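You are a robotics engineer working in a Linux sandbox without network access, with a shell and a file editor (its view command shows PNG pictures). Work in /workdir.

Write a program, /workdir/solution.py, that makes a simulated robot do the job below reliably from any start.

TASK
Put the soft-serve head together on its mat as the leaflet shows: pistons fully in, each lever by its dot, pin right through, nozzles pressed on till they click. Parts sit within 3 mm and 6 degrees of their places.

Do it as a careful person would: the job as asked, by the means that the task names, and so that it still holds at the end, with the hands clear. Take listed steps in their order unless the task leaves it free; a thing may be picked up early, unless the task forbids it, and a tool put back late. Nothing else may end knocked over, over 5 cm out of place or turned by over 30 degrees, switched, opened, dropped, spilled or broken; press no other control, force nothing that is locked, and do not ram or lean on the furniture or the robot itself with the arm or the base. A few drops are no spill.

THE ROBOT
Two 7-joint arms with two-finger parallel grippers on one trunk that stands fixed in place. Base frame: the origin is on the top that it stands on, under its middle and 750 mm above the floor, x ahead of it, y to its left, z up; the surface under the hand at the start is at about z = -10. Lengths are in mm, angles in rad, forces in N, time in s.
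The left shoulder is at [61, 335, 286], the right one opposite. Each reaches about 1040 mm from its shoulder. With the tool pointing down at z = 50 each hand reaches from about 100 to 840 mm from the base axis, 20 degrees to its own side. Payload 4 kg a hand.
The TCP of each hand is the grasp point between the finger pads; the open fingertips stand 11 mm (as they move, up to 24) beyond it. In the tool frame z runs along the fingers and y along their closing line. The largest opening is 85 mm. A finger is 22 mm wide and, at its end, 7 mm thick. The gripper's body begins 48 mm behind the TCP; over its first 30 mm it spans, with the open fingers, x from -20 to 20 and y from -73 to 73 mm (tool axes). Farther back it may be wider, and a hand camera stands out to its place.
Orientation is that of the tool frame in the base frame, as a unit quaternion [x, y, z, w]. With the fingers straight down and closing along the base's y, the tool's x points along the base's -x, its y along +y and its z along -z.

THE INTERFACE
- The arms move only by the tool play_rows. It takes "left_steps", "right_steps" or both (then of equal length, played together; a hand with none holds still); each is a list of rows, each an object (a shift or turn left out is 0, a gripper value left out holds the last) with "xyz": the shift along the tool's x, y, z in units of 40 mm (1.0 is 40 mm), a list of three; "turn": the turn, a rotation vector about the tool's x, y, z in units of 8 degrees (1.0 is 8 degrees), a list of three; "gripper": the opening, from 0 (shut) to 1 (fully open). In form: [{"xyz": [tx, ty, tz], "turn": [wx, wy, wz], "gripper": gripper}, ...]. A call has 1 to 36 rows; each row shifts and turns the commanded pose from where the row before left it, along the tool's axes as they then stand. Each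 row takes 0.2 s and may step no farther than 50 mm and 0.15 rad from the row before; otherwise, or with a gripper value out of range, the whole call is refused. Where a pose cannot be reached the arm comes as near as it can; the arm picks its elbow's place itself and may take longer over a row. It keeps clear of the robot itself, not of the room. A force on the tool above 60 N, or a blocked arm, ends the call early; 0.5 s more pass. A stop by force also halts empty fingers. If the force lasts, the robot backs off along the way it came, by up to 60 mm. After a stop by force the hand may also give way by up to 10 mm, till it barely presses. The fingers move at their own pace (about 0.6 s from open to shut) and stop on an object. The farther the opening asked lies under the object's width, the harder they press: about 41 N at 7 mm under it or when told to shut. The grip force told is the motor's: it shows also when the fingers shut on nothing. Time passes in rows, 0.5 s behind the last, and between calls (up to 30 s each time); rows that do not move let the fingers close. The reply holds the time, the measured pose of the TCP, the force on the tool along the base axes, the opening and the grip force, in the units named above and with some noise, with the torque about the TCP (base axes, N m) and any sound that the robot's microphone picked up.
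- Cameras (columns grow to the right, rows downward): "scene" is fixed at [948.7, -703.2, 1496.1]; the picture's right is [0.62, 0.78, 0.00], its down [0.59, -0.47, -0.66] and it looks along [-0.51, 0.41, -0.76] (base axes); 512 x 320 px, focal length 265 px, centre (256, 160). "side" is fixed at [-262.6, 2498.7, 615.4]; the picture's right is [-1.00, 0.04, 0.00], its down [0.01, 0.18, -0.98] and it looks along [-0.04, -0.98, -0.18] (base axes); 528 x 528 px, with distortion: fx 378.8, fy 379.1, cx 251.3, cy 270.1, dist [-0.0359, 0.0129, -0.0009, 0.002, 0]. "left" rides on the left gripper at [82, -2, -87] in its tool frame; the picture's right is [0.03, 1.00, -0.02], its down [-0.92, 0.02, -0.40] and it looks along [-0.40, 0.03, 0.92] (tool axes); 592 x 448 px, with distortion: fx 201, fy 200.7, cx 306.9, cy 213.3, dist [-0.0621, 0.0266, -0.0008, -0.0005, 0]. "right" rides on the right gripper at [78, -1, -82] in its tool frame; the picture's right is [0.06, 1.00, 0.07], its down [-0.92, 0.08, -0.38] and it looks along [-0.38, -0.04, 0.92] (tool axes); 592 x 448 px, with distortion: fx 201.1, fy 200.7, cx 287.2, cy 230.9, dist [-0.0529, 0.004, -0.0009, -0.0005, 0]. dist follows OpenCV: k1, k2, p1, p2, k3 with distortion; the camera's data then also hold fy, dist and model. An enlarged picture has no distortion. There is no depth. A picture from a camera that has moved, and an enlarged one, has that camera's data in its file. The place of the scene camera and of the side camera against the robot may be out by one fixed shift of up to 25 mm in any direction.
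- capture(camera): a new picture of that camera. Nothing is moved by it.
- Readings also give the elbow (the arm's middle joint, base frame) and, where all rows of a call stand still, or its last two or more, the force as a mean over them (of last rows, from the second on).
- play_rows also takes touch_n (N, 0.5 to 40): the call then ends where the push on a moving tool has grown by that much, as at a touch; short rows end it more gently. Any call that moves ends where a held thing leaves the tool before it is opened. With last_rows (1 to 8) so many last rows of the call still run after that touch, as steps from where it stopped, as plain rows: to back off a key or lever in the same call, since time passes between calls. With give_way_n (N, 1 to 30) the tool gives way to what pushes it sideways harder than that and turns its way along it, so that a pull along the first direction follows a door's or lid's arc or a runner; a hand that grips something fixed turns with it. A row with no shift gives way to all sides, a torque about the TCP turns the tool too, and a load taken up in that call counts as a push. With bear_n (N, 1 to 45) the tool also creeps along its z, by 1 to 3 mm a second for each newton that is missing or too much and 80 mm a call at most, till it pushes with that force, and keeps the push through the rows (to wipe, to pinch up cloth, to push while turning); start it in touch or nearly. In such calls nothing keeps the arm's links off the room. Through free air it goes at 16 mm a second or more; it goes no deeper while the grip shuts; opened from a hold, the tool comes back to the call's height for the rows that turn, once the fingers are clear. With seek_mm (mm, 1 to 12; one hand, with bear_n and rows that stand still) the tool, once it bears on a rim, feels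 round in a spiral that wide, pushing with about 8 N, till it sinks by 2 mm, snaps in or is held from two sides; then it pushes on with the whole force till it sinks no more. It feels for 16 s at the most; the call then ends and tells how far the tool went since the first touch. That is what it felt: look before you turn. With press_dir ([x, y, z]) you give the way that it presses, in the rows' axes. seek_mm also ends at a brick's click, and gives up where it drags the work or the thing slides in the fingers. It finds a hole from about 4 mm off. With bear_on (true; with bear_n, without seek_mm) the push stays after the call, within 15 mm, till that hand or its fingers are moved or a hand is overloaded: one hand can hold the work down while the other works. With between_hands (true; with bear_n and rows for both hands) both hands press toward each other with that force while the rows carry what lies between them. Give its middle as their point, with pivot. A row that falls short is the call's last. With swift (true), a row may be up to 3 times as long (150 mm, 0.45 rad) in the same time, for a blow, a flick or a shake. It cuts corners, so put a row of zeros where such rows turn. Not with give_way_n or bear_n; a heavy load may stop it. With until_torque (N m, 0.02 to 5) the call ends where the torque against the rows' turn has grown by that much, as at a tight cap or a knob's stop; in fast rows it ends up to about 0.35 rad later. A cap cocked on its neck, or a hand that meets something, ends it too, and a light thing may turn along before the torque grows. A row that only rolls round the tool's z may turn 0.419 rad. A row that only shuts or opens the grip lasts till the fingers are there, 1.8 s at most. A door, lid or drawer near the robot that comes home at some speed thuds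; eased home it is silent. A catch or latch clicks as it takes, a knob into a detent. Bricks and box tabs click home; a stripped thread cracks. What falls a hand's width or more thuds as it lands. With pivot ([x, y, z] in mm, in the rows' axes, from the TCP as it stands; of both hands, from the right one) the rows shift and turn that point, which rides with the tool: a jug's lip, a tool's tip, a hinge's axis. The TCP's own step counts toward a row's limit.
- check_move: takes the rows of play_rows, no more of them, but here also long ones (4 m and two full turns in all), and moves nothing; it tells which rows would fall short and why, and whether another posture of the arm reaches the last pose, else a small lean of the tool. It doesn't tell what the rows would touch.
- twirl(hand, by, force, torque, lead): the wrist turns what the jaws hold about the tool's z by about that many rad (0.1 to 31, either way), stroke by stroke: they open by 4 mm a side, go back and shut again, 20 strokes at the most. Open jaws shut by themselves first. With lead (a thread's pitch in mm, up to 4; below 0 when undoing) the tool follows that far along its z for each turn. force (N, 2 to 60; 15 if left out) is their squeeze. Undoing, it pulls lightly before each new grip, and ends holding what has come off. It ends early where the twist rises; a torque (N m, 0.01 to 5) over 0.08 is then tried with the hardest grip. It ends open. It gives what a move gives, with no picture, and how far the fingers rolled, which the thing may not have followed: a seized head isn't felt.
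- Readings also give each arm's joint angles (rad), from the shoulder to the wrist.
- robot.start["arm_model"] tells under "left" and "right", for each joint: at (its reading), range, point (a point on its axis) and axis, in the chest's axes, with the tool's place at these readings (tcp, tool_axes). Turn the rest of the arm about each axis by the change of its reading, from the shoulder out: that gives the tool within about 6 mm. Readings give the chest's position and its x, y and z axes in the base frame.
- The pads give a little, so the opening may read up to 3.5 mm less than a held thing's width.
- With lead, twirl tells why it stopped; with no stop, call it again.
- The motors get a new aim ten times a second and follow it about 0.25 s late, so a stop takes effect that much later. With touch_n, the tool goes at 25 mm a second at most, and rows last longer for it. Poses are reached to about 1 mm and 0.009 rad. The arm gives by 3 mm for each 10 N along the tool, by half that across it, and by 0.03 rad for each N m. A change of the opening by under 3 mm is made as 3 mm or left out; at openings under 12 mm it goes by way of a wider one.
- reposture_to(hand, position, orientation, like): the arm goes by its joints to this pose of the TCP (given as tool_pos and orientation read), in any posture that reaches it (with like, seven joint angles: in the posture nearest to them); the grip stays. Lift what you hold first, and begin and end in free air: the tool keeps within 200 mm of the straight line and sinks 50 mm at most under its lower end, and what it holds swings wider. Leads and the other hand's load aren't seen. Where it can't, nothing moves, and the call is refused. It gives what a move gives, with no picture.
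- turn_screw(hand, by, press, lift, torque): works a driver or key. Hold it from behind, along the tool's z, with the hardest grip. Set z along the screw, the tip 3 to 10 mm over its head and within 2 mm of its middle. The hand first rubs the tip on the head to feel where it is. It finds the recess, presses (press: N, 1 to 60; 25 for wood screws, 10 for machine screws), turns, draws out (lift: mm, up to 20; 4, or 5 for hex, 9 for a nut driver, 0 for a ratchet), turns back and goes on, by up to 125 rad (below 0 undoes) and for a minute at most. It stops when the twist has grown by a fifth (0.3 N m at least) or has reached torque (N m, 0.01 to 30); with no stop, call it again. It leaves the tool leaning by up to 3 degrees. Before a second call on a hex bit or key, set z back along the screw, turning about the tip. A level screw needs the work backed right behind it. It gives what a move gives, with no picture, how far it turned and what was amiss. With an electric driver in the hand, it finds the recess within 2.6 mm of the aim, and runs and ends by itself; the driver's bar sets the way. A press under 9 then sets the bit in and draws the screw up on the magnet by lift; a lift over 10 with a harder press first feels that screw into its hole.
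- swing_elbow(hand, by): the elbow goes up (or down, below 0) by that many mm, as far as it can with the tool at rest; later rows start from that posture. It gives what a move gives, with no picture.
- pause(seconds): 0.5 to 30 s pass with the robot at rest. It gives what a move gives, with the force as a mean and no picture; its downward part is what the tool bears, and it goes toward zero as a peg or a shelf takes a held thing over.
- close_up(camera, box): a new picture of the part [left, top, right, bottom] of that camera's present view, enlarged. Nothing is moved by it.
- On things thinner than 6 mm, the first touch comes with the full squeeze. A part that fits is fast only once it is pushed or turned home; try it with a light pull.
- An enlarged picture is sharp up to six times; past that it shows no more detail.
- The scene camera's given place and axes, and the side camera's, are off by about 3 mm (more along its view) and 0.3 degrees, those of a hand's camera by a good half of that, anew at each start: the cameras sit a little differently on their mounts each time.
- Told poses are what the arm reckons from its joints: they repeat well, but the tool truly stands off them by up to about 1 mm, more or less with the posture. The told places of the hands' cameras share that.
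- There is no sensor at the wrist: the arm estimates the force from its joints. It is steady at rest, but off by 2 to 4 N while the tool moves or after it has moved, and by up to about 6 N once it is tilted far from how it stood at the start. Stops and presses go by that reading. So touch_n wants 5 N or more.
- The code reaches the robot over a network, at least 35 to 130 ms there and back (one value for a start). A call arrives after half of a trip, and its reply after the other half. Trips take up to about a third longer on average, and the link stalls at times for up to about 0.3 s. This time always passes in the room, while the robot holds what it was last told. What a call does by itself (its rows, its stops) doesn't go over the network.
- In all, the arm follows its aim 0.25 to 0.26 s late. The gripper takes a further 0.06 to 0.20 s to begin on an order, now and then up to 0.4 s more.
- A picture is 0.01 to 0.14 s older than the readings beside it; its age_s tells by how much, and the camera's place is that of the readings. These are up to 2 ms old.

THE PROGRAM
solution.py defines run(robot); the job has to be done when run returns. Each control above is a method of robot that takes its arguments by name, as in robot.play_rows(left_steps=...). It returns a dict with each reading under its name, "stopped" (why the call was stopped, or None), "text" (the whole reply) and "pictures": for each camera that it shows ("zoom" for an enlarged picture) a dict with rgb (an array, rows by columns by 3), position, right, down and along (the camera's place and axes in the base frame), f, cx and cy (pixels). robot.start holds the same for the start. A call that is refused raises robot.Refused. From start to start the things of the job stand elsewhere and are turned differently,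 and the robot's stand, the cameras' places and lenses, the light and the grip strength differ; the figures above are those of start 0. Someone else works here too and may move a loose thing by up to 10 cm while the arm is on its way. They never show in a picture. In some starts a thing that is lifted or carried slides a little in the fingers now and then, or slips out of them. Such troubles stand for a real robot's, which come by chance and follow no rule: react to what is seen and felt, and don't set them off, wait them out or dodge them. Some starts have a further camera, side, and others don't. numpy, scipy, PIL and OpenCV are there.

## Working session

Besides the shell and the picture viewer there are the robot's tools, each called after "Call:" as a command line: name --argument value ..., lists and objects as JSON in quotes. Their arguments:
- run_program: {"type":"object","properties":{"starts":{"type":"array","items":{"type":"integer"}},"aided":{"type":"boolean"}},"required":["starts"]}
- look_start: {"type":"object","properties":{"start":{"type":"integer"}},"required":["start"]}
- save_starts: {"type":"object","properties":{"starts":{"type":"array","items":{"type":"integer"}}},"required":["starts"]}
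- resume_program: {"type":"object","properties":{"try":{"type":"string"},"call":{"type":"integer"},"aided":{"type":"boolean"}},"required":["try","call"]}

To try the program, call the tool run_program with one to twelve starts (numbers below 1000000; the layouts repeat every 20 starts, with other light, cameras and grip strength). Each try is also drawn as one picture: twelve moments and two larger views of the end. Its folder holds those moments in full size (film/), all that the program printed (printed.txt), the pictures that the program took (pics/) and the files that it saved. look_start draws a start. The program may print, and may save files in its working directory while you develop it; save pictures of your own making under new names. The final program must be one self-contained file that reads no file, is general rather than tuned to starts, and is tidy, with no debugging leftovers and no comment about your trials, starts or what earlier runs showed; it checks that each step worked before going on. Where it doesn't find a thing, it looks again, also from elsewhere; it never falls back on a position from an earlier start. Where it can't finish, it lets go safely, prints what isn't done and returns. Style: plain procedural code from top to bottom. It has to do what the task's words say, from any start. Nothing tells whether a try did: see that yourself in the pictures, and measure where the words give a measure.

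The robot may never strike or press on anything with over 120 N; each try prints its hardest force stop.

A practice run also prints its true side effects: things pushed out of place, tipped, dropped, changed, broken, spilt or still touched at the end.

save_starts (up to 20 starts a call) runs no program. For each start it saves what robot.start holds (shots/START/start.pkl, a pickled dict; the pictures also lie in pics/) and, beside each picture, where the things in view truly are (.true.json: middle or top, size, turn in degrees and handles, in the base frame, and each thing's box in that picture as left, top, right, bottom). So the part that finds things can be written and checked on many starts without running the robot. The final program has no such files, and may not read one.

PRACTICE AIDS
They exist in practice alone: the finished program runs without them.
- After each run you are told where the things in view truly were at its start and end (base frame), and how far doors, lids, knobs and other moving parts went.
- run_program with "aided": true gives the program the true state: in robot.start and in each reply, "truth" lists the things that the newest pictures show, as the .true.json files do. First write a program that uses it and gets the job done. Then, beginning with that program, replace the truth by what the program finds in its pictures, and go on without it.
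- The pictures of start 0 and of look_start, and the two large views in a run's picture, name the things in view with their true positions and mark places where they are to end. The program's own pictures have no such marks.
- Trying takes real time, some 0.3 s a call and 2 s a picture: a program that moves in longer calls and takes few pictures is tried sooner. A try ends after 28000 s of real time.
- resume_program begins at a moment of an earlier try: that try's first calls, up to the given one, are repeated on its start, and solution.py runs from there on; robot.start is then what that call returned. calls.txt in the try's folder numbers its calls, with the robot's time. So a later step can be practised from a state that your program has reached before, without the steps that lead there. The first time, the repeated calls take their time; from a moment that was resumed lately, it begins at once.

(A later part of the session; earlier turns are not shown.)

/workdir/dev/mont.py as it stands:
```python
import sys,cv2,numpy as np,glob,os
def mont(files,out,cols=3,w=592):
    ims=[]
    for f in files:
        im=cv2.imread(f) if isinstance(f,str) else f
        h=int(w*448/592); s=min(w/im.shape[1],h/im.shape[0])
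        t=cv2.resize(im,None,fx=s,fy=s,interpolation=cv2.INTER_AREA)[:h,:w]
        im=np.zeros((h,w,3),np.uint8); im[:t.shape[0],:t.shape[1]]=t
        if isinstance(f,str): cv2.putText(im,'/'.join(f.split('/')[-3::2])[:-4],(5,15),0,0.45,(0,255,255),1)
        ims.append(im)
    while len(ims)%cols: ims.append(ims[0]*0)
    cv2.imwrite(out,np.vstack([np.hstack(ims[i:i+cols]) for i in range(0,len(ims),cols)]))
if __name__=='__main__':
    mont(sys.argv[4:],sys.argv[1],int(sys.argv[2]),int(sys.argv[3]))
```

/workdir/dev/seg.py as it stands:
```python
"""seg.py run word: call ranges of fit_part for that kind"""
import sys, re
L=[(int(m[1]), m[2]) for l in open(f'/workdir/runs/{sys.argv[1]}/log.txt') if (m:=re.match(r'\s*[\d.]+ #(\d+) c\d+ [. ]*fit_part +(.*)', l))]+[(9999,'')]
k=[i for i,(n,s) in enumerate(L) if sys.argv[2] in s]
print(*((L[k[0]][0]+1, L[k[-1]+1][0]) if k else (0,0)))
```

```bash
cd /workdir && cat dev/only.py; python dev/seg.py 028_start168 nozzle; python dev/lg.py 028_start168 $(python dev/seg.py 028_start168 nozzle | cut -d' ' -f1) 330 'stand_aside|look_over' | cut -c1-300 | head -90
```

```text
_assemble = assemble
def assemble(cell):
    for p in cell.parts: p.home = p.kind not in ONLY
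    _assemble(cell)
183 9999
362 #186 f nozzle 0.59 g9 err[0.3 -0.2 -0.7] 
    -312.2/0/y1
366 #190 close_on right nozzle -> True
366 #190 grab right 28.3
368 #192 f nozzle 0.58 g1 moved [0.5 -0.4 -0.4] 0.9deg err[0.4 -0.9 -1.2] 
368 #192 insert  right nozzle 
372 #195 f block 0.85 g1 moved [0.7 0 -0.1] 0.1deg err[0.5 -0.2 0.4] 
372 #195 f nozzle 0.53 g1 moved [0.1 -0.2 -0.1] 0.4deg err[0.7 -0.8 -1.6] 
372 #195 brace  left nozzle [
383 #199 f block 0.71 g1 moved [0.1 0.6 0.3] 0.1deg err[0.6 0.4 0.9] 
385 #201 enter  [right] nozzle 
385 #202 f block 0.85 g1 moved [-0.1 -0.6 -0.1] 0.1deg err[0.5 -0.2 0.5] 
385 #202 f nozzle 0.54 g1 moved [0 0 -0.1] 0deg err[0.2 -0.7 -1.3] 
387 #204 f block 0.86 g1 moved [0 -0.1 -0.2] 0.1deg err[0.6 -0.2 0.3] 
387 #204 f nozzle 0.44 g1 moved [0.2 0.1 0] 0.5deg err[0.2 -0.6 -1.1] seat[0.2 0.2 14.9] tilt[0.5 -0.3]
387 #204 f nozzle 0.59 g833 err[1.1 -5.2 -3.4] seat[0.3 -8.5 21.7] tilt[0.2 32.6]
390 #206 f block 0.77 g1 moved [-0.6 1.6 -0.3] 1.3deg err[1 0.4 0.3] 
390 #206 f nozzle 0.37 g1 moved [-0.1 -0.1 0.3] 0.2deg err[1.2 -2.9 -6.3] seat[2.3 1.1 20.3] tilt[1.3 0]
390 #206 f nozzle 0.54 g833 err[0.9 -1.3 -5.3] seat[2.3 7.9 20.2] tilt[1 -29.8]
392 #208 f block 0.85 g1 moved [-0.1 -0.1 -0.2] 0.1deg err[0.8 0.3 0.4] 
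392 #208 f nozzle 0.49 g1 moved [0.1 -0.6 0.6] 0.3deg err[0.7 -3.3 -3.9] seat[0.7 0.5 16.1] tilt[-0.2 -0.6]
392 #208 f nozzle NO 0.41 g833 err[0.7 -3.3 -3.9] seat[0.7 0.5 16.1] tilt[-0.2 -0.6]
    !14.4/0/z2
396 #212 f block 0.85 g1 moved [-0.2 0.5 -0.3] 0.5deg err[0.6 -0.2 0.3] 
396 #212 f nozzle 0.45 g1 moved [0.1 0.2 -0.2] 0deg err[1.5 -3.2 -4.3] seat[0.9 0 16.9] tilt[0.6 0.1]
396 #212 f nozzle NO 0.35 g833 err[1.5 -3.2 -4.3] seat[0.9 0 16.9] tilt[0.6 0.1]
    !12.9/-0/x2
400 #216 f block 0.86 g1 moved [-0.6 1.1 -0.2] 0.9deg err[1 -0.1 0.3] 
400 #216 f nozzle 0.50 g1 moved [-0.1 0.1 0.1] 0.2deg err[1.1 -3.3 -3.8] seat[1.2 0.5 16.8] tilt[0.6 0.3]
400 #216 f nozzle NO 0.35 g833 err[1.1 -3.3 -3.8] seat[1.2 0.5 16.8] tilt[0.6 0.3]
    !13.4/-0/z1
404 #219 back_out right [2.4 -13.5 0] 
    28.5/0/z-0
405 #220 withdraw 
407 #221 fit_part nozzle 
407 #222 f nozzle 0.55 g1 moved [-0.1 0.3 1] 0.4deg err[1.2 -3.5 -2.3] seat[1.1 1 28.1] tilt[-0.6 0.1]
407 #222 insert  right nozzle 
408 #224 f block 0.84 g1 moved [-0.2 0.5 -0.1] 0.5deg err[0.8 -0.6 0.4] 
408 #224 f nozzle 0.48 g1 moved [0.3 0.3 -0.6] 0.1deg err[0.9 -2.5 -2.9] seat[1.1 24.3 22.9] tilt[0.4 0]
408 #224 f nozzle NO 0.49 g833 err[0.9 -2.5 -2.9] seat[1.1 24.3 22.9] tilt[0.4 0]
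408 #224 brace  left nozzle [
410 #227 f block 0.72 g1 moved [0 0.7 0.7] 0.1deg err[0.8 0.1 1.2] 
413 #229 enter  [right] nozzle 
413 #230 f block 0.84 g1 moved [-0.1 -0.7 -0.1] 0.1deg err[0.7 -0.6 0.4] 
413 #230 f nozzle 0.50 g1 moved [0.1 -0.1 -0.1] 0.2deg err[0.8 -2.5 -3] seat[1 24.2 22.9] tilt[0.3 -0.1]
413 #230 f nozzle NO 0.50 g833 err[0.8 -2.5 -3] seat[1 24.2 22.9] tilt[0.3 -0.1]
415 #232 f block 0.88 g1 moved [-0.3 0.1 -0.2] 0deg err[0.4 -0.5 0.3] 
415 #232 f nozzle 0.48 g1 moved [-0.5 0.1 -0.1] 0.6deg err[0.7 -2.5 -3] seat[0 0.3 15.8] tilt[0.8 0]
415 #232 f nozzle NO 0.45 g833 err[0.7 -2.5 -3] seat[0 0.3 15.8] tilt[0.8 0]
    !9.7/-1/x-2
419 #236 f block 0.85 g1 moved [-0.9 2.1 -0.2] 1.5deg err[0.5 -0.4 0.3] 
419 #236 f nozzle 0.45 g1 moved [0 0.1 0.2] 0.7deg err[0.6 -3.2 -3] seat[1.9 0.1 19] tilt[1.2 1]
419 #236 f nozzle NO 0.45 g833 err[0.6 -3.2 -3] seat[1.9 0.1 19] tilt[1.2 1]
421 #238 f block 0.85 g1 moved [0.1 -0.2 -0.1] 0deg err[0.7 -0.6 0.4] 
421 #238 f nozzle 0.48 g1 moved [0.1 -0.1 0] 0.3deg err[0.8 -3.1 -3] seat[-0.5 0.1 15.5] tilt[0.3 0.3]
421 #238 f nozzle NO 0.38 g833 err[0.8 -3.1 -3] seat[-0.5 0.1 15.5] tilt[0.3 0.3]
    !12.1/-1/z-2
425 #242 f block 0.85 g1 moved [-0.1 0.9 -0.1] 0.5deg err[0.6 0.3 0.4] 
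425 #242 f nozzle 0.46 g1 moved [0.2 0.1 0] 0.4deg err[0.5 -2.8 -3.4] seat[0.7 -0.2 17.6] tilt[0.2 0.3]
425 #242 f nozzle NO 0.47 g833 err[0.5 -2.8 -3.4] seat[0.7 -0.2 17.6] tilt[0.2 0.3]
    !11.0/-1/z-1
429 #245 back_out right [1.4 -10.9 0] 
    26.7/-0/z2
430 #246 withdraw 
432 #247 lay_down right nozzle 
    0.0/0/x3
446 #251 let_go right 40.3 
448 #253 LOSE the nozzle was laid down
448 #253 fit_part nozzle 
448 #253 find_again nozzle 
458 #255 search  [nozzle] [ 420.07 -479
466 #266 recognise nozzle 17% [259, 266] None 
466 #267 recognise nozzle 62% [259, 267] <[428.7 -473.7 1.5] z[0 0 1] x[-0.6 0.8 0]> err[0.6 0.4 4.8]
466 #267 pick_up nozzle 
466 #267 best_pick nozzle -> {hand=right tool=<[-12.2 3.3 27.3] z[0.7 -0.2 -0.7] x[-0.7 0.2 -0.7]> width=29.3 opening=45.3}
473 #270 f nozzle 0.54 g9 err[-0.2 1.2 4.9] 
    29.2/-0/z2
478 #274 close_on right nozzle -> True
478 #274 grab right 28.8
479 #276 f nozzle 0.38 g1 moved [-0.1 -0.2 -0.4] 0.5deg err[-0.5 0.9 4.2] 
479 #276 f nozzle NO 0.45 g833 err[-0.5 0.9 4.2] 
479 #276 insert  right nozzle 
491 #280 f block 0.74 g1 moved [-0.7 0.6 -0.4] 0.7deg err[-0.1 -0.1 0.1] 
491 #280 f nozzle 0.40 g1 moved [-0.2 3.1 0.2] 2.1deg err[0.1 -1.7 -1.1] 
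491 #280 f nozzle NO 0.41 g833 err[0.1 -1.7 -1.1] 
491 #280 brace  left nozzle [
497 #283 f block 0.80 g1 moved [-0.8 0.5 0.4] 0.1deg err[-0.9 0.5 1] 
499 #285 enter  [right] nozzle 
499 #286 f block 0.82 g1 moved [0.7 -0.4 -0.4] 0.1deg err[-0.1 0 0.1] 
499 #286 f nozzle 0.43 g1 moved [-0.1 0.1 0.2] 0.5deg err[0.2 -1.5 -0.8] 
```

```bash
cd /workdir && R=runs/028_start168; python dev/mont.py v/a.jpg 3 520 $R/o0202.jpg $R/o0204.jpg $R/o0206.jpg $R/o0208.jpg $R/o0222.jpg $R/o0238.jpg $R/o0267.jpg $R/o0270.jpg $R/o0286.jpg; python dev/lg.py 028_start168 286 420 'stand_aside|look_over|follow block' | cut -c1-200 | head -60
```

```text
499 #286 f nozzle 0.43 g1 moved [-0.1 0.1 0.2] 0.5deg err[0.2 -1.5 -0.8] 
499 #286 f nozzle NO 0.42 g833 err[0.2 -1.5 -0.8] 
502 #288 f nozzle 0.38 g1 moved [-0.1 2.8 0] 1.6deg err[0.8 1.9 -0.4] seat[0.7 0.4 13.1] tilt[0.1 -1.6]
502 #288 f nozzle NO 0.40 g833 err[0.8 1.9 -0.4] seat[0.7 0.4 13.1] tilt[0.1 -1.6]
503 #290 f nozzle 0.39 g1 moved [0.1 0.2 0.1] 1.1deg err[0.7 1.8 -1.1] seat[0.6 0.6 16.1] tilt[-0.5 -1]
503 #290 f nozzle NO 0.38 g833 err[0.7 1.8 -1.1] seat[0.6 0.6 16.1] tilt[-0.5 -1]
    !8.6/-0/z3
507 #292 press  
    9.4/-4/y-4 9.9/-9/y-13 9.4/-15/y-22 8.3/-20/y-30 5.2/-23/y-34 5.1/-29/y-42 5.7/0/x2
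514 #299 press -> False
514 #299 let_go right 40.8 
518 #304 f nozzle NO 0.06 g1 moved [0.8 -5.7 0] 90deg err[6.5 8.1 8.5] seat[0.4 0 5.7] tilt[-0.1 0.2]
518 #304 f nozzle NO 0.14 g7 err[6.5 8.1 8.5] seat[0.4 0 5.7] tilt[-0.1 0.2]
526 #310 f nozzle NO 0.05 g1 moved [0.8 -5.7 0] 90deg err[6.7 8.3 9.4] seat[0.4 0 5.7] tilt[-0.1 0.2]
526 #310 f nozzle NO 0.21 g7 err[6.7 8.3 9.4] seat[0.4 0 5.7] tilt[-0.1 0.2]
531 #314 f nozzle NO 0.07 g1 moved [0.8 -5.7 0] 90deg err[6.9 8.4 9.5] seat[0.4 0 5.7] tilt[-0.1 0.2]
531 #314 f nozzle NO 0.09 g7 err[6.9 8.4 9.5] seat[0.4 0 5.7] tilt[-0.1 0.2]
537 #318 f nozzle NO 0.08 g1 moved [0.8 -5.7 0] 90deg err[6.4 8.2 9.7] seat[0.4 0 5.7] tilt[-0.1 0.2]
537 #318 f nozzle NO 0.28 g7 err[6.4 8.2 9.7] seat[0.4 0 5.7] tilt[-0.1 0.2]
537 #318 LOSE the nozzle is not in its seat
537 #318 fit_part nozzle 
542 #322 f piston 0.66 g1 moved [-0.1 0.4 0] 0deg err[0.7 0.3 1.4] seat[0 0 0.4] tilt[0 0]
542 #322 f piston NO 0.66 g8 err[0.7 0.3 1.4] seat[0 0 0.4] tilt[0 0]
542 #322 f piston NO 0.21 g35 err[0.7 0.3 1.4] seat[0 0 0.4] tilt[0 0]
542 #322 f piston 0.65 g1 moved [-0.2 1.7 0] 0deg err[0.2 1 1.4] seat[-0.1 0 1.8] tilt[0 0]
542 #322 f piston NO 0.65 g8 err[0.2 1 1.4] seat[-0.1 0 1.8] tilt[0 0]
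542 #322 f piston NO 0.23 g35 err[0.2 1 1.4] seat[-0.1 0 1.8] tilt[0 0]
542 #322 f piston 0.60 g1 moved [-0.3 1.8 -0.1] 0deg err[0.9 0.5 1.4] seat[-0.2 0.1 1.8] tilt[0 0]
542 #322 f piston NO 0.60 g8 err[0.9 0.5 1.4] seat[-0.2 0.1 1.8] tilt[0 0]
542 #322 f piston NO 0.23 g35 err[0.9 0.5 1.4] seat[-0.2 0.1 1.8] tilt[0 0]
542 #322 f nozzle NO 0.04 g
542 #322 f nozzle NO 0.19 g
548 #326 f nozzle NO 0.06 g
548 #326 f nozzle NO 0.08 g
554 #330 f nozzle NO 0.07 g
554 #330 f nozzle NO 0.30 g
554 #330 find_again nozzle 
566 #332 search  [nozzle] [432.41 -90.7
575 #342 recognise nozzle 0% [337, 342] None 
575 #342 recognise nozzle 17% [336, 342] None 
575 #343 recognise nozzle 15% [337, 343] None 
583 #346 recognise nozzle 25% [341, 346] None 
583 #348 recognise nozzle 2% [337, 348] None 
589 #353 recognise nozzle 23% [346, 353] None 
589 #353 recognise nozzle 26% [341, 353] None 
589 #354 recognise nozzle 10% [340, 354] None 
596 #357 recognise nozzle 30% [337, 357] None 
596 #357 recognise nozzle 12% [354, 357] None 
596 #358 recognise nozzle 19% [340, 358] None 
596 #359 recognise nozzle 22% [351, 359] None 
596 #359 recognise nozzle 3% [348, 359] None 
596 #360 recognise nozzle 24% [340, 360] None 
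596 #361 recognise nozzle 6% [347, 361] None 
596 #362 recognise nozzle 26% [343, 362] None 
596 #362 recognise nozzle 32% [348, 362] None 
622 #367 recognise nozzle 26% [346, 367] None 
622 #367 recognise nozzle 34% [341, 367] None 
622 #368 recognise nozzle 13% [336, 368] None 
622 #368 recognise nozzle 28% [346, 368] None 
622 #369 recognise nozzle 18% [362, 369] None 
```

View /workdir/v/a.jpg

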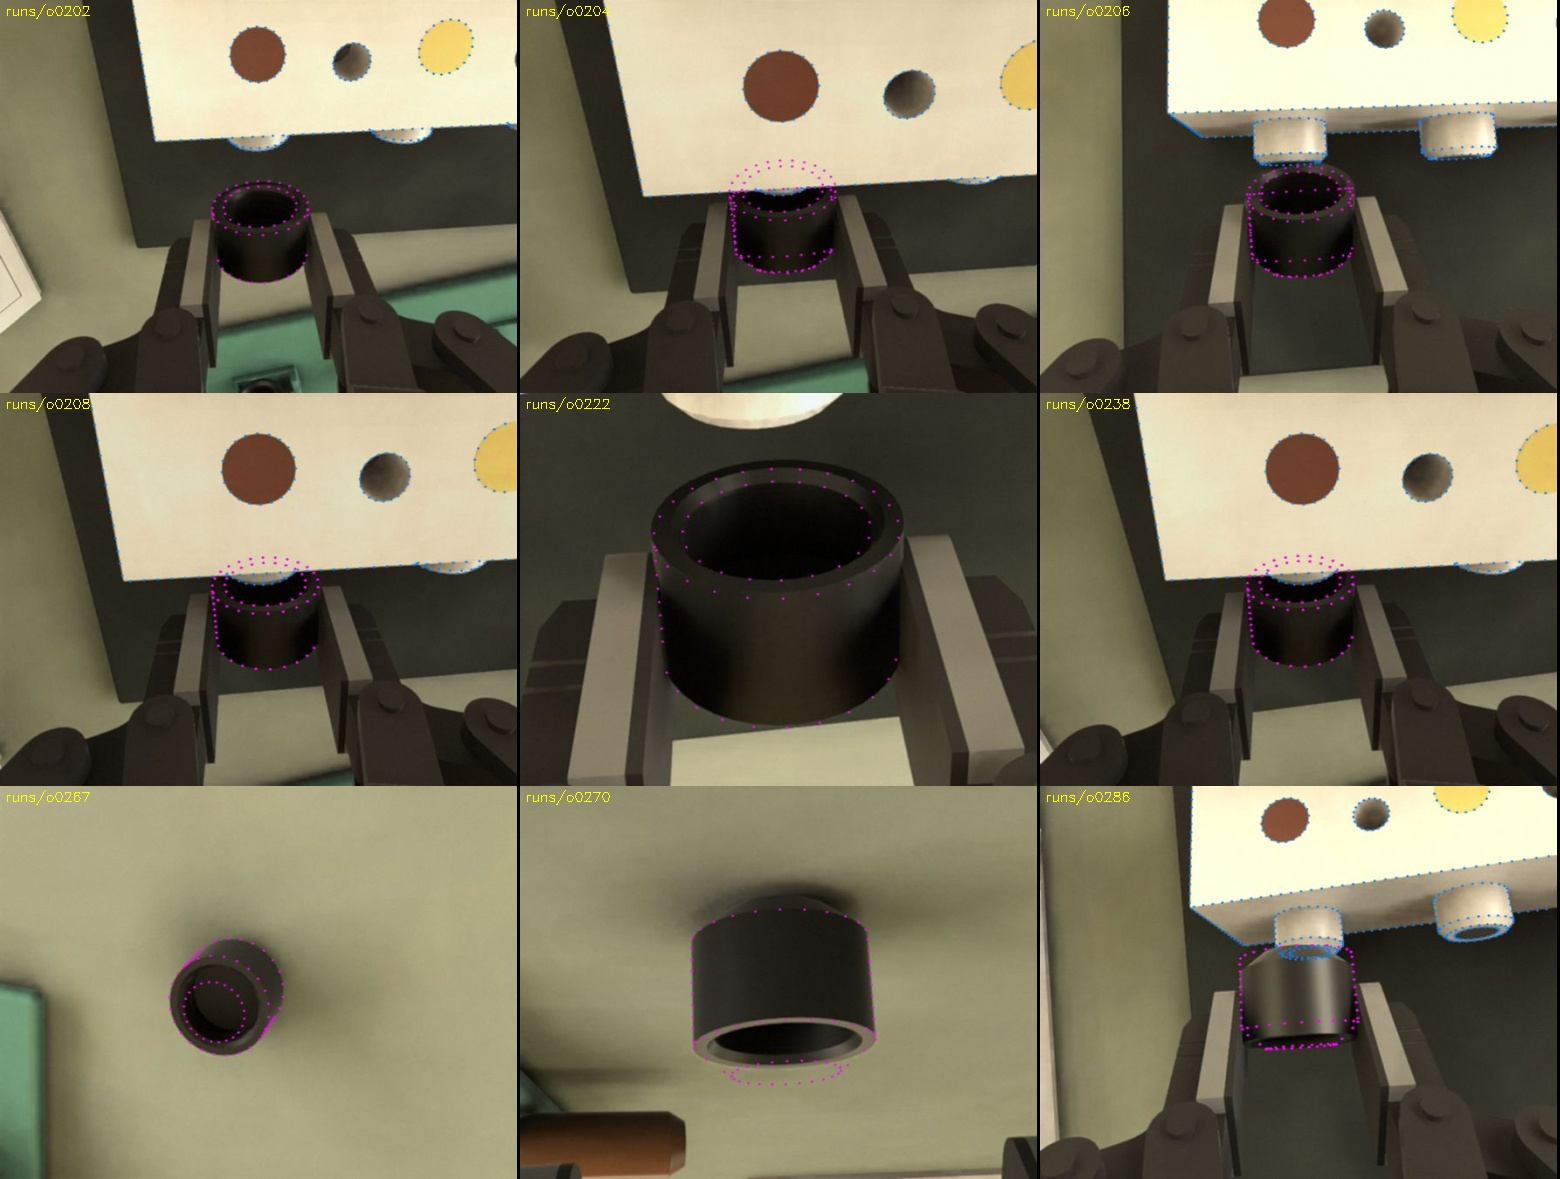

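```bash
cd /workdir && cat src/30_vision.py src/50_finding.py
```

```text
# ---------------------------------------------------------------- pictures

def mounted(told, mount):
    """A camera's true pose, from the told one and its shift and turn on its mount."""
    return told @ frame(mount[:3], turn(mount[3:]))


def as_view(picture, mount=np.zeros(6), screens=()):
    """A picture with its camera's pose. Screens are (shape, pose) pairs that block the view."""
    axes = np.stack([picture["right"], picture["down"], picture["along"]], 1)
    told = frame(picture["position"], axes_along(axes[:, 2], axes[:, 0]))
    lens = np.array([[picture["f"], 0, picture["cx"] - 0.5],
                     [0, picture.get("fy", picture["f"]), picture["cy"] - 0.5], [0, 0, 1]])
    rgb = np.ascontiguousarray(picture["rgb"], np.uint8)
    if picture.get("dist") is not None:
        rgb = cv2.undistort(rgb, lens, np.array(picture["dist"], float))
    tone = cv2.GaussianBlur((rgb.astype(np.float32) / 255) ** 0.8, (0, 0), 0.9)
    slopes = [cv2.Sobel(tone, cv2.CV_32F, *order, scale=0.125) for order in ((1, 0), (0, 1))]
    return Record(rgb=rgb, slopes=slopes, lens=lens, told=told, pose=mounted(told, mount),
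                  screens=list(screens))


def project(view, points):
    local = apply(inverse(view.pose), points)
    return (local / np.maximum(local[..., 2:], 1.0)) @ view.lens[:2].T


def ray(view, pixels):
    pixels = np.asarray(pixels, float)
    flat = (pixels - view.lens[:2, 2]) / np.diag(view.lens)[:2]
    return unit(np.concatenate([flat, np.ones_like(flat[..., :1])], -1)) @ view.pose[:3, :3].T


def on_level(view, pixels, height):
    """Where the rays of pixels meet a level plane."""
    eye, rays = view.pose[:3, 3], ray(view, pixels)
    return eye + rays * (height - eye[2]) / np.minimum(rays[..., 2:], -1e-3)


def in_picture(view, pixels, border=3):
    size = np.array(view.rgb.shape[1::-1])
    return ((pixels > border) & (pixels < size - 1 - border)).all(-1)


def sample(image, pixels):
    pixels = np.asarray(pixels, np.float32)
    return cv2.remap(image, pixels[..., 0], pixels[..., 1], cv2.INTER_LINEAR)


def visible(view, points, screens):
    """Indices of the points that show in the view."""
    keep = np.flatnonzero(in_picture(view, project(view, points)))
    for form, pose in list(screens) + view.screens:
        if len(keep) and form.hulls:
            keep = keep[~hides(form, pose, view.pose[:3, 3], points[keep])]
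    return keep


def match_edges(view, form, pose, reach, screens=()):
    """Looks for the picture's edges within reach of those that the shape would show.

    Gives each edge point with the direction in which it was searched, how far off the
    picture's edge lies, how clear that is, and the size of a pixel there.
    """
    eye = view.pose[:3, 3]
    points, directions, weights = outline(form, pose, eye)
    index = np.flatnonzero(weights > 0)
    index = index[visible(view, points[index], [(form, pose), *screens])]
    if len(index) < 4:
        return None
    points, directions, weights = points[index], directions[index], weights[index]
    sideways = unit(np.cross(directions, points - eye))
    pixels = project(view, points)
    tangent = unit(project(view, points + 0.1 * directions) - pixels)
    normal = tangent[:, ::-1] * [-1, 1]
    pixel_size = 0.1 / dot(project(view, points + 0.1 * sideways) - pixels, normal)
    span = max(2.0, reach / np.median(np.abs(pixel_size)))
    steps = np.arange(-int(span) - 2, int(span) + 3)
    track = pixels[:, None] + steps[:, None] * normal[:, None]
    along_u, along_v = (sample(slope, track) for slope in view.slopes)
    across = norm(along_u * normal[:, None, :1] + along_v * normal[:, None, 1:])
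    askew = norm(along_u * tangent[:, None, :1] + along_v * tangent[:, None, 1:])
    before, here, after = across[:, :-2], across[:, 1:-1], across[:, 2:]
    strength = np.maximum(here - 2 * askew[:, 1:-1] - 0.003, 0) * (here >= before) * (here > after)
    best = (np.sqrt(strength) * np.exp(-0.7 * (steps[1:-1] / span) ** 2)).argmax(1)
    at = np.arange(len(points)), best
    fine = (after[at] - before[at]) / np.maximum(4 * here[at] - 2 * (before[at] + after[at]), 1e-6)
    return Record(index=index, points=points, sideways=sideways, weights=weights,
                  off=(steps[1:-1][best] + np.clip(fine, -0.5, 0.5)) * pixel_size,
                  clarity=strength[at] / (strength[at] + 0.012), pixel=np.abs(pixel_size))


def best_step(matches, slopes, reach, stiffness, rest=0.0):
    """Robust least squares: the change of the unknowns that brings the matched edges together."""
    step = np.zeros(len(stiffness))
    for _ in range(4):
        left, right = np.diag(stiffness), np.multiply(stiffness, rest)
        for m, slope in zip(matches, slopes):
            misses = (m.off - slope @ step) / np.maximum(0.25 * reach, 0.6 * m.pixel)
            weighted = slope.T * m.weights * m.clarity / (0.04 + m.pixel ** 2) / (1 + misses ** 2)
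            left, right = left + weighted @ slope, right + weighted @ m.off
        step = np.linalg.solve(left, right)
    return step


# How firmly a fit is held to its first guess, in shift along and in turn about the shape's own axes.
FREE = (0.3, 0.3, 0.3, 300, 300, 300)
LEVEL = (0.3, 0.3, 0.3, 1e12, 1e12, 300)
CLOSE = (10, 10, 10, 8e3, 8e3, 8e3)
SHIFT_ONLY = (30, 30, 30, 1e12, 1e12, 1e12)
GUIDED = (300, 300, 10, 1e12, 1e12, 1e12)
STANDING = (1, 1, 100, 1e12, 1e12, 300)


def fit_pose(views, form, pose, reaches, screens=(), hold=FREE):
    """Moves the shape till its edges lie on those in the views, looking ever less far for them."""
    total, axes = np.zeros(6), pose[:3, :3]
    for reach in reaches:
        matches = [m for view in views if (m := match_edges(view, form, pose, reach, screens))]
        centre = middle(form, pose)
        slopes = [np.c_[m.sideways @ axes, np.cross(m.points - centre, m.sideways) @ axes] for m in matches]
        step = best_step(matches, slopes, reach, hold, -total)
        pose, total = shifted(turned(pose, axes @ step[3:], centre), axes @ step[:3]), total + step
    return pose


# Scores of ever better sightings. SURE is what it takes to count a part as seen.
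FAINT, SURE, CLEAR, SHARP = 0.22, 0.3, 0.42, 0.52


def edge_score(views, form, pose, reach=0.7, screens=()):
    """The share of the shape's edges that the views confirm."""
    found, wanted = 0.0, 5.0
    for view in views:
        if m := match_edges(view, form, pose, reach, screens):
            near = np.exp(-0.5 * (m.off / np.maximum(0.7 * reach, m.pixel)) ** 2)
            found += (m.weights * m.clarity * near).sum()
            wanted += m.weights.sum()
    return found / wanted


# ---------------------------------------------------------------- colours
# A tint is log(red / green), log(blue / green) and log brightness, against the table top.

TINTS = {
    "brown": ((0.47, -0.35, -0.70), (0.20, 0.35, 0.35)),
    "yellow": ((0.06, -0.90, 0.10), (0.15, 0.38, 0.35)),
    "pink": ((0.55, 0.13, 0.00), (0.22, 0.22, 0.35)),
    "blue": ((-0.50, 0.55, -0.30), (0.28, 0.25, 0.40)),
    "black": ((0.04, -0.06, -1.10), (0.16, 0.17, 0.55)),
    "green": ((-0.33, -0.14, -0.25), (0.12, 0.15, 0.45)),
    "white": ((-0.02, -0.05, 0.60), (0.13, 0.15, 0.28)),
    "steel": ((0.02, -0.18, 0.00), (0.22, 0.30, 0.70)),
    "grey": ((0.00, 0.00, -0.05), (0.12, 0.12, 0.40)),
    "mat": ((-0.04, -0.09, -0.85), (0.12, 0.14, 0.35)),
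}


def tint_of(rgb):
    mix = np.float32([[1, 0, 1 / 3], [-1, -1, 1 / 3], [0, 1, 1 / 3]])
    return np.log(rgb.astype(np.float32) + 4) @ mix


def level_grid(centre, radius, spacing, height):
    ticks = np.arange(-radius, radius + 1, spacing)
    xs, ys = np.meshgrid(centre[0] + ticks, centre[1] + ticks)
    return np.stack([xs, ys, np.full(xs.shape, float(height))], -1)


def look_round(cell, hand):
    """A whole view, with the table top's tint and a mask of where the hands don't block it."""
    view = look(cell, hand)
    rows, columns = view.rgb.shape[:2]
    pixels = np.stack(np.meshgrid(np.arange(4, columns, 8), np.arange(4, rows, 8)), -1)
    free = np.zeros(pixels.shape[:2], np.uint8)
    free.flat[visible(view, view.pose[:3, 3] + 900 * ray(view, pixels).reshape(-1, 3), [])] = 1
    free = cv2.resize(free, (columns, rows)) * (view.rgb.max(2) > 0)
    view.free = cv2.erode(free, np.ones((5, 5))).astype(np.float32)
    spots = project(view, level_grid((600, 0), 560, 28, cell.table)[:, 10:-10])
    tints = tint_of(sample(view.rgb, spots))[sample(view.free, spots) > 0.9]
    usual = np.float32([0.08, -0.07, 4.95])
    crowd = np.exp(-0.5 * norm((tints[:, None] - tints) / (0.04, 0.04, 0.2)) ** 2).sum(1)
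    crowd *= np.exp(-0.5 * norm((tints - usual) / (0.15, 0.15, 0.4)) ** 2)
    view.grey = tints[crowd.argmax()] if len(tints) else usual
    return view


def likeness(view, rgb, colour):
    centre, spread = np.float32(TINTS[colour])
    return np.exp(-0.5 * norm((tint_of(rgb) - view.grey - centre) / spread) ** 2)


# ---------------------------------------------------------------- finding the big things

def rectangle(half_x, half_y, z):
    along = np.linspace(-1, 1, 7)[:-1]
    side = np.c_[along, np.ones(6)]
    corners = np.vstack([side, -side, side[:, ::-1] * [1, -1], side[:, ::-1] * [-1, 1]])
    return np.c_[corners * [half_x, half_y], np.full(24, z)]


SHEET = frame(axes=turn(-27 * DEG * Y)) @ frame(148 * Z, axes_along(X, Y))
PATCHES = {
    "block": [(rectangle(72, 30, 52), "white", 1), (rectangle(104, 88, 0) + 10 * Y, "mat", 1)],
    "lever board": [(rectangle(118, 98, 9), "green", 1), (rectangle(145, 125, 0), "green", -1)],
    "piston board": [(rectangle(118, 88, 9), "green", 1), (rectangle(145, 115, 0), "green", -1)],
    "leaflet": [(apply(SHEET, rectangle(195, 133, 0)), "white", 1.5),
                (apply(SHEET, rectangle(226, 164, 0)), "white", -1)],
}


def level_guesses(cell, thing, views, around, radius):
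    """Poses on the table at which the views show the thing's colours, the likeliest first."""
    places = level_grid(around, radius, 16, cell.table).reshape(-1, 3)
    turns = [turn(angle * DEG * Z) for angle in range(0, 360, 10)]
    scores = np.zeros((len(turns), len(places)))
    for view, (points, colour, weight) in itertools.product(views, PATCHES[thing.kind]):
        evidence = cv2.blur((likeness(view, view.rgb, colour) - 0.35) * view.free, (3, 3))
        local = np.float32(apply(inverse(view.pose), places) @ view.lens.T)
        for score, axes in zip(scores, turns):
            offsets = thing.scale * points @ axes.T @ view.pose[:3, :3] @ view.lens.T
            rays = local[:, None] + np.float32(offsets)
            score += weight * sample(evidence, rays[..., :2] / np.maximum(rays[..., 2:], 1)).mean(1)
    best = scores.max(1)
    peaks = np.flatnonzero((best >= np.roll(best, 1)) & (best >= np.roll(best, -1)))
    return [frame(places[scores[i].argmax()], turns[i])
            for i in peaks[np.argsort(-best[peaks])][:4] if best[i] >= best.max() - 0.3 * abs(best.max())]


def find_level(cell, thing, views, around, radius):
    """Finds a big thing that stands level on the table. Tells if it did."""
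    guesses = [thing.pose]
    if thing.pose is None:
        guesses = [shifted(guess, shift) for guess in level_guesses(cell, thing, views, around, radius)
                   for shift in level_grid((0, 0), 12, 12, 0).reshape(-1, 3)]
    pose = best_fit(views, thing.form, guesses, 11, 16, hold=STANDING if cell.parts else LEVEL)
    if edge_score(views, thing.form, pose, 2) > (0.3 if thing is cell.leaflet else 0.15):
        thing.pose = pose
    return thing.pose is not None


def calibrate(cell, pad_views, block_views):
    """Fits how the cameras sit on the hands, and the block's pose and size, to views of the
    hands' own open pads and of the block.

    The unknowns: each camera's shift and turn on its mount, the block's shift, turn and
    growth, and a small shift of each view for what the arm doesn't know of its own place.
    """
    block = cell.block
    stiffness = np.r_[[25, 25, 8, 3e6, 3e6, 3e6] * 2, [0.1] * 5, [250] * 3 * len(block_views)]
    total = np.r_[cell.mount["left"], cell.mount["right"], np.zeros(len(stiffness) - 12)]
    for reach in (3.5, 3, 2.5, 2, 1.5, 1, 0.7, 0.7):
        targets = [(view, block.form, block.pose) for view in block_views]
        targets += [(view, PADS, view.tool) for view in pad_views]
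        matches, slopes = [], []
        for i, (view, form, pose) in enumerate(targets):
            if m := match_edges(view, form, pose, reach):
                slope = np.zeros((len(m.off), len(total)))
                first, axes = 6 * HANDS.index(view.hand), view.pose[:3, :3]
                swings = np.cross(m.points - view.pose[:3, 3], m.sideways)
                slope[:, first:first + 6] = -np.c_[m.sideways @ axes, swings @ axes]
                if i < len(block_views):
                    arms = m.points - pose[:3, 3]
                    slope[:, 12:17] = np.c_[m.sideways, np.cross(arms, m.sideways) @ Z, dot(arms, m.sideways)]
                    slope[:, 17 + 3 * i:20 + 3 * i] = -m.sideways
                matches.append(m)
                slopes.append(slope)
        step = best_step(matches, slopes, reach, stiffness, -total)
        total += step
        if block_views:
            block.pose = shifted(turned(block.pose, step[15] * Z, block.pose[:3, 3]), step[12:15])
            resize(block, block.scale * (1 + step[16]))
        cell.mount = dict(zip(HANDS, total[:12].reshape(2, 6)))
        slacks = list(total[17:].reshape(-1, 3)) + [0] * len(pad_views)
        for view, slack in zip(block_views + pad_views, slacks):
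            view.pose = shifted(mounted(view.told, cell.mount[view.hand]), slack)


def along_rays(pose, place, views, slides):
    """The pose slid along each view's line of sight to a place."""
    return [shifted(pose, slide * unit(view.pose[:3, 3] - place)) for view in views for slide in slides]


def size_block(cell, views):
    """Gives the roughly placed block the size and pose that suit the views best."""
    block, fits = cell.block, []
    guesses = along_rays(block.pose, middle(block.form, block.pose), views[:2], range(-48, 49, 4))
    for scale in np.arange(0.91, 1.1, 0.03):
        resize(block, scale)
        pose = best_fit(views, block.form, guesses, 7, 3, hold=LEVEL)
        fits.append((edge_score(views, block.form, pose, 1.5), scale, pose))
    _, scale, block.pose = max(fits, key=lambda fit: fit[0])
    resize(block, scale)


# ---------------------------------------------------------------- finding the parts

BLOBS = {  # length and width of a part's coloured stretch, and the height of its middle on the part
    "piston": (90, 20, 46), "nozzle": (26, 24, 11), "stopper": (20, 14, 23),
    "lever": (38, 16, 54), "pin": (166, 7, 87),
}
JOLTS = np.random.default_rng(0).normal(size=(40, 6))


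def bar(length, width, angle, size):
    """A mask of a turned rectangle, on a grid of 2 mm."""
    local = level_grid((0, 0), size, 2, 0) @ turn(angle * Z)
    inside = np.clip(((length / 2, width / 2) - np.abs(local[..., :2])) / 2 + 0.5, 0, 1)
    return np.float32(inside.prod(-1))


def blobs(cell, view, part, around, radius):
    """Places and headings, just over the table, where the view shows something like the part."""
    length, width, _ = part.scale * np.array(BLOBS[part.kind])
    unclaimed = view.free.copy()
    for thing in known(cell):
        share = 0 if thing.colour == part.colour else {"block": 0.5, "leaflet": 0.2}.get(thing.kind, 1)
        pixels = project(view, apply(thing.pose, thing.form.skin))
        pixels = pixels[in_picture(view, pixels, -300)]
        if share < 1 and len(pixels):
            cover = cv2.fillConvexPoly(np.ones_like(unclaimed), cv2.convexHull(np.int32(pixels)), share)
            unclaimed *= cv2.erode(cover, np.ones((3, 3)))
    grid = level_grid(around, radius, 2, cell.table + 20)
    pixels = project(view, grid)
    plan = sample(view.rgb, pixels)
    ground = cv2.medianBlur(plan, 2 * int(width) + 5)
    oddness = norm(tint_of(plan) - tint_of(ground)) ** 2
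    alike = likeness(view, plan, part.colour)
    rivals = sum(likeness(view, plan, colour) for colour in COLOURS if colour != part.colour)
    evidence = alike ** 2 / (alike + rivals + 0.01) * oddness / (oddness + 0.015) * sample(unclaimed, pixels)
    evidence *= np.minimum(1, 3 * sum(likeness(view, ground, colour) for colour in {"grey", "green", "mat", "white"} - {part.colour}))
    evidence *= 1 - 0.5 * likeness(view, ground, part.colour)
    angles = np.linspace(0, np.pi, int(6 + 2.5 * length / width), endpoint=False)
    size = 2 * int((length + width) / 4 + 8)
    responses = []
    for angle in angles:
        core = bar(length, width, angle, size)
        rim = bar(length + 16, width + 16, angle, size) - bar(length + 4, width + 4, angle, size)
        ends = bar(length + 26, width, angle, size) - bar(length + 8, width, angle, size)
        responses.append(cv2.filter2D(evidence, -1, core / core.sum() - rim / rim.sum() - 0.6 * ends / ends.sum()))
    response, which = np.max(responses, 0), np.argmax(responses, 0)
    floor = max(0.08, 0.35 * response.max())
    while response.max() > floor:
        at = np.unravel_index(response.argmax(), response.shape)
        yield grid[at], heading(angles[which[at]])
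        local = np.abs((grid - grid[at]) @ turn(angles[which[at]] * Z))
        response[(local[..., 0] < 0.9 * length) & (local[..., 1] < width + 4)] = 0


def meeting(first, second):
    """Where the rays of two sightings come nearest, and how near."""
    eyes = [sighting.view.pose[:3, 3] for sighting in (first, second)]
    runs = np.linalg.lstsq(np.c_[first.ray, -second.ray], eyes[1] - eyes[0])[0]
    one, other = eyes[0] + runs[0] * first.ray, eyes[1] + runs[1] * second.ray
    return (one + other) / 2, norm(one - other)


def rolls_of(part, step):
    return [turn(roll * DEG * Z) for roll in range(0, 360, step if part.kind == "lever" else 360)]


def part_guesses(part, centre, sightings):
    """The ways in which a part may lie with its coloured stretch at the centre."""
    length, width, height = part.scale * np.array(BLOBS[part.kind])
    if length > 2 * width:
        axes = [Z] + [turn(angle * DEG * unit(np.cross(s.along, s.ray))) @ s.along
                      for s in sightings for angle in range(0, 360, 15)]
    else:
        axes = [Z, -Z] + [slope_up(a, e) for e in range(-60, 61, 20) for a in range(0, 360, 15 + abs(e) // 4)]
    return [frame(centre, axes_along(axis, Z) @ roll) @ frame(-height * Z)
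            for axis in axes for roll in rolls_of(part, 30)]


def look_alikes(part, pose, views):
    """Poses that might be mistaken for this one: slid, rolled, end for end, askew or nearer."""
    height = part.scale * BLOBS[part.kind][2]
    slides = np.arange(-2 - height // 15, 3 + height // 15) * 2.5
    changes = [frame(slide * Z, flip @ roll) for flip in (np.eye(3), turn(np.pi * X))
               for roll in rolls_of(part, 20) for slide in (slides if part.kind != "lever" else [0])]
    changes += [frame(2.5 * jolt[:3], turn(jolt[3:] * 3.5 / height)) for jolt in JOLTS]
    return ([pose @ frame(height * Z) @ change @ frame(-height * Z) for change in changes]
            + along_rays(pose, apply(pose, height * Z), views, range(-15, 16, 3)))


def best_fit(views, form, poses, reach, count, screens=(), hold=FREE):
    """Fits ever fewer of the guessed poses ever more closely. Gives the best one."""
    for keep, shares in ((count, (1, 0.8)), (count // 3 + 1, (0.6, 0.45)), (count // 8 + 1, (0.3, 0.2))):
        poses = sorted(poses, key=lambda pose: -edge_score(views, form, pose, reach * shares[0]))
        poses = [fit_pose(views, form, pose, reach * np.array(shares), screens * (keep < 9), hold)
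                 for pose in poses[:keep]]
    return max(poses, key=lambda pose: edge_score(views, form, pose, 0.18 * reach))


def screens_near(cell, place, but=()):
    return [(t.form, t.pose) for t in known(cell, but) if distance_to(t.form, t.pose, [place])[0] < 90]


def may_be(cell, part, first, second):
    """Whether two sightings meet over the table, at a place where no such part is known yet."""
    centre, miss = meeting(first, second)
    return (miss < 9 + BLOBS[part.kind][0] / 15 and norm(first.ray - second.ray) > 0.2
            and -8 < centre[2] - cell.table < 140
            and all(distance_to(t.form, t.pose, [centre])[0] > 2 for t in known(cell) if t.kind == part.kind))


def recognise(cell, part, sightings):
    """Gives the part its pose if two sightings show it."""
    centre = meeting(*sightings)[0]
    views, screens = [s.view for s in sightings], screens_near(cell, centre)
    pose = best_fit(views, part.form, part_guesses(part, centre, sightings), 5, 48, screens)
    for reach in (4, 3):
        pose = best_fit(views, part.form, look_alikes(part, pose, views), reach, 16, screens)
    refits = [fit_pose([view], part.form, pose, (1.5, 1), hold=SHIFT_ONLY) for view in views]
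    score = min(edge_score([view], part.form, refit, 0.8, screens) for view, refit in zip(views, refits))
    if score > SURE and lowest(part.form, pose) > cell.table - 6:
        part.pose = pose


def missing(things):
    return [thing for thing in things if thing.pose is None]


def spot(cell, hand, wide, parts, around, earlier):
    """Looks closely at whatever may be one of these like parts, and pairs it with earlier sightings."""
    margin = 1.25 * norm(parts[0].form.skin - BLOBS[parts[0].kind][2] * Z).max() + 6
    sightings = []
    for place, along in itertools.islice(blobs(cell, wide, parts[0], around, 330), len(parts) + 6):
        new = Record(ray=unit(place - wide.pose[:3, 3]), along=along, view=wide)
        partners = [old for old in earlier if may_be(cell, parts[0], old, new)]
        if missing(parts) and (partners or len(sightings) < len(parts) + 2):
            new.view = look_at(cell, hand, place, margin)
            sightings.append(new)
            for old in sorted(partners, key=lambda old: meeting(old, new)[1])[:2]:
                if missing(parts) and may_be(cell, parts[0], old, new):
                    recognise(cell, missing(parts)[0], (old, new))
    earlier += sightings


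VIEWPOINTS = [(-80, 66, 320), (100, 68, 320), (180, 62, 270), (0, 74, 250), (-130, 48, 250), (130, 48, 250)]


def search(cell, things, around, viewpoints=VIEWPOINTS):
    """Looks at a place on the table from one side after another till the things are found."""
    hand = max(HANDS, key=lambda hand: (cell.held[hand] is None, around[1] * SIDE[hand]))
    around, wides, sightings = np.r_[around[:2], cell.table], [], collections.defaultdict(list)
    for azimuth, elevation, distance in viewpoints:
        if missing(things) and watch(cell, hand, around, slope_up(azimuth * SIDE[hand], elevation), distance):
            wides.append(look_round(cell, hand))
            for thing in things:
                if thing.kind in PATCHES:
                    find_level(cell, thing, wides, around, 170)
            for colour in dict.fromkeys(thing.colour for thing in missing(things) if thing.colour):
                parts = [thing for thing in missing(things) if thing.colour == colour]
                spot(cell, hand, wides[-1], parts, around, sightings[colour])
```

```bash
cd /workdir && sed -n 95,221p src/10_geometry.py
```

```text
                  firsts=np.cumsum([0] + [len(hull) for hull in hulls])[:-1])


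def join(pieces):
    return shape(np.vstack([p.edges for p in pieces]), np.vstack([p.walls for p in pieces]),
                 [hull for p in pieces for hull in p.hulls], np.vstack([p.skin for p in pieces]))


def placed(form, pose, scale=1.0):
    """The shape scaled about its origin and then moved to a pose."""
    axes, origin = pose[:3, :3], pose[:3, 3]
    edges = (form.edges.reshape(-1, 3) @ axes.T).reshape(-1, 12)
    edges[:, :3] = scale * edges[:, :3] + origin
    walls = np.c_[apply(pose, scale * form.walls[:, :3]), form.walls[:, 3:6] @ axes.T,
                  scale * form.walls[:, 6], form.walls[:, 7]]
    hulls = [np.c_[h[:, :3] @ axes.T, scale * h[:, 3] + h[:, :3] @ axes.T @ origin]
             for h in form.hulls]
    return shape(edges, walls, hulls, apply(pose, scale * form.skin))


def fractions(length, spacing):
    count = max(1, int(length / spacing + 0.37))
    return (np.arange(count)[:, None] + 0.5) / count


def spokes(count):
    angles = 2 * np.pi * np.arange(count) / count
    return np.c_[np.cos(angles), np.sin(angles), np.zeros(count)]


def box(xs, ys, zs, spacing=2.5):
    spans = np.sort(np.array([xs, ys, zs], float), axis=1)
    sizes, axes = spans[:, 1] - spans[:, 0], np.eye(3)
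    edges = []
    for (a, b, c), i, j in itertools.product([(0, 1, 2), (1, 2, 0), (2, 0, 1)], (0, 1), (0, 1)):
        steps = spans[a, 0] + sizes[a] * fractions(sizes[a], spacing)
        points = steps * axes[a] + spans[b, i] * axes[b] + spans[c, j] * axes[c]
        rest = np.r_[axes[a], (2 * i - 1) * axes[b], (2 * j - 1) * axes[c]]
        edges.append(np.c_[points, np.tile(rest, (len(points), 1))])
    ticks = [np.linspace(*span, 2 + int(size / spacing / 1.5)) for span, size in zip(spans, sizes)]
    grid = np.stack(np.meshgrid(*ticks), -1).reshape(-1, 3)
    skin = grid[((grid == spans[:, 0]) | (grid == spans[:, 1])).any(1)]
    hull = np.c_[np.r_[-axes, axes], np.r_[-spans[:, 0], spans[:, 1]]]
    return shape(np.vstack(edges), hulls=[hull], skin=skin)


def circle(centre, normal, radius):
    """A dot or the mouth of a hole on a flat face."""
    out = spokes(20)
    up = np.tile(Z, (20, 1))
    flat = shape(np.c_[radius * out, np.cross(Z, out), up, up])
    return placed(flat, frame(centre, axes_along(normal, X)))


def lathe(profile, spacing=2.0):
    """A round body about z, from (z, radius) pairs with z rising."""
    profile = np.array(profile, float)
    closed = np.r_[[[profile[0, 0], 0]], profile, [[profile[-1, 0], 0]]]
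    runs = unit(np.diff(closed, axis=0))
    out, sides = spokes(24), spokes(12)
    edges, walls, hulls, skin = [], [], [], [closed[[0, -1], :1] * Z]
    for (z, radius), below, above in zip(profile, runs, runs[1:]):
        edges.append(np.c_[radius * out + z * Z, np.cross(Z, out),
                           below[0] * out - below[1] * Z, above[0] * out - above[1] * Z])
        skin.append(radius * out + z * Z)
    for (z0, r0), (z1, r1) in zip(profile, profile[1:]):
        if z1 > z0:
            taper = (r1 - r0) / (z1 - z0)
            for z in z0 + (z1 - z0) * fractions(z1 - z0, spacing)[:, 0]:
                walls.append([0, 0, z, 0, 0, 1, r0 + taper * (z - z0), taper])
            for z in z0 + (z1 - z0) * fractions(z1 - z0, 2 * spacing)[:, 0]:
                skin.append((r0 + taper * (z - z0)) * sides + z * Z)
            mantle = np.c_[sides - taper * Z, np.full(12, 0.98 * r0 - taper * z0)]
            hulls.append(np.r_[mantle / np.hypot(1, taper), [[0, 0, -1, -z0], [0, 0, 1, z1]]])
    return shape(np.vstack(edges), walls, hulls, np.vstack(skin))


def middle(form, pose):
    return apply(pose, (form.skin.min(0) + form.skin.max(0)) / 2)


def lowest(form, pose):
    return (form.skin @ pose[2, :3]).min() + pose[2, 3]


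def distance_to(form, pose, points):
    """How far points lie outside a shape, at least; below 0 they are inside."""
    heights = apply(inverse(pose), points) @ form.planes[:, :3].T - form.planes[:, 3]
    return np.maximum.reduceat(heights, form.firsts, axis=1).min(1)


def hides(form, pose, eye, points):
    """Which of the points the shape hides from the eye."""
    into = inverse(pose)
    normals, offsets = form.planes[:, :3], form.planes[:, 3] - 0.4
    near = apply(into, points) @ normals.T - offsets
    far = apply(into, eye) @ normals.T - offsets
    crossing = near / (near - far + 1e-9)
    enters = np.maximum.reduceat(np.where(near > far, crossing, 0), form.firsts, axis=1)
    leaves = np.minimum.reduceat(np.where(near > far, 1, crossing), form.firsts, axis=1)
    return ((np.maximum(enters, 0) < leaves) & (leaves < 1)).any(1)


def outline(form, pose, eye):
    """Places, directions and weights of a shape's edges as seen from the eye."""
    eye = apply(inverse(pose), eye)
    edges, walls = form.edges, form.walls
    view = unit(eye - edges[:, :3])
    first, second = dot(view, edges[:, 6:9]), dot(view, edges[:, 9:])
    flatness = dot(edges[:, 6:9], edges[:, 9:])
    crease = np.where(flatness > 0.999, first > 0.2, np.where(flatness < 0.5, 0.4, 0.1))
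    weights = np.where(np.minimum(first, second) > 0, crease, np.maximum(first, second) > 0)
    centre, axis, radius, taper = walls[:, :3], walls[:, 3:6], walls[:, 6:7], walls[:, 7:]
    height = dot(eye - centre, axis)[:, None]
    across = eye - centre - height * axis
    cosine = (radius + taper * height) / np.maximum(norm(across)[:, None], 1e-6)
    sine = np.sqrt(np.maximum(1 - cosine ** 2, 0))
    points, directions, weights = [edges[:, :3]], [edges[:, 3:6]], [weights]
    for side in (-1, 1):
        out = cosine * unit(across) + side * sine * np.cross(axis, unit(across))
        points.append(centre + radius * out)
        directions.append(axis + taper * out)
        weights.append(1.0 * (sine[:, 0] > 0.1))
    return (apply(pose, np.vstack(points)), np.vstack(directions) @ pose[:3, :3].T,
            np.concatenate(weights))
```

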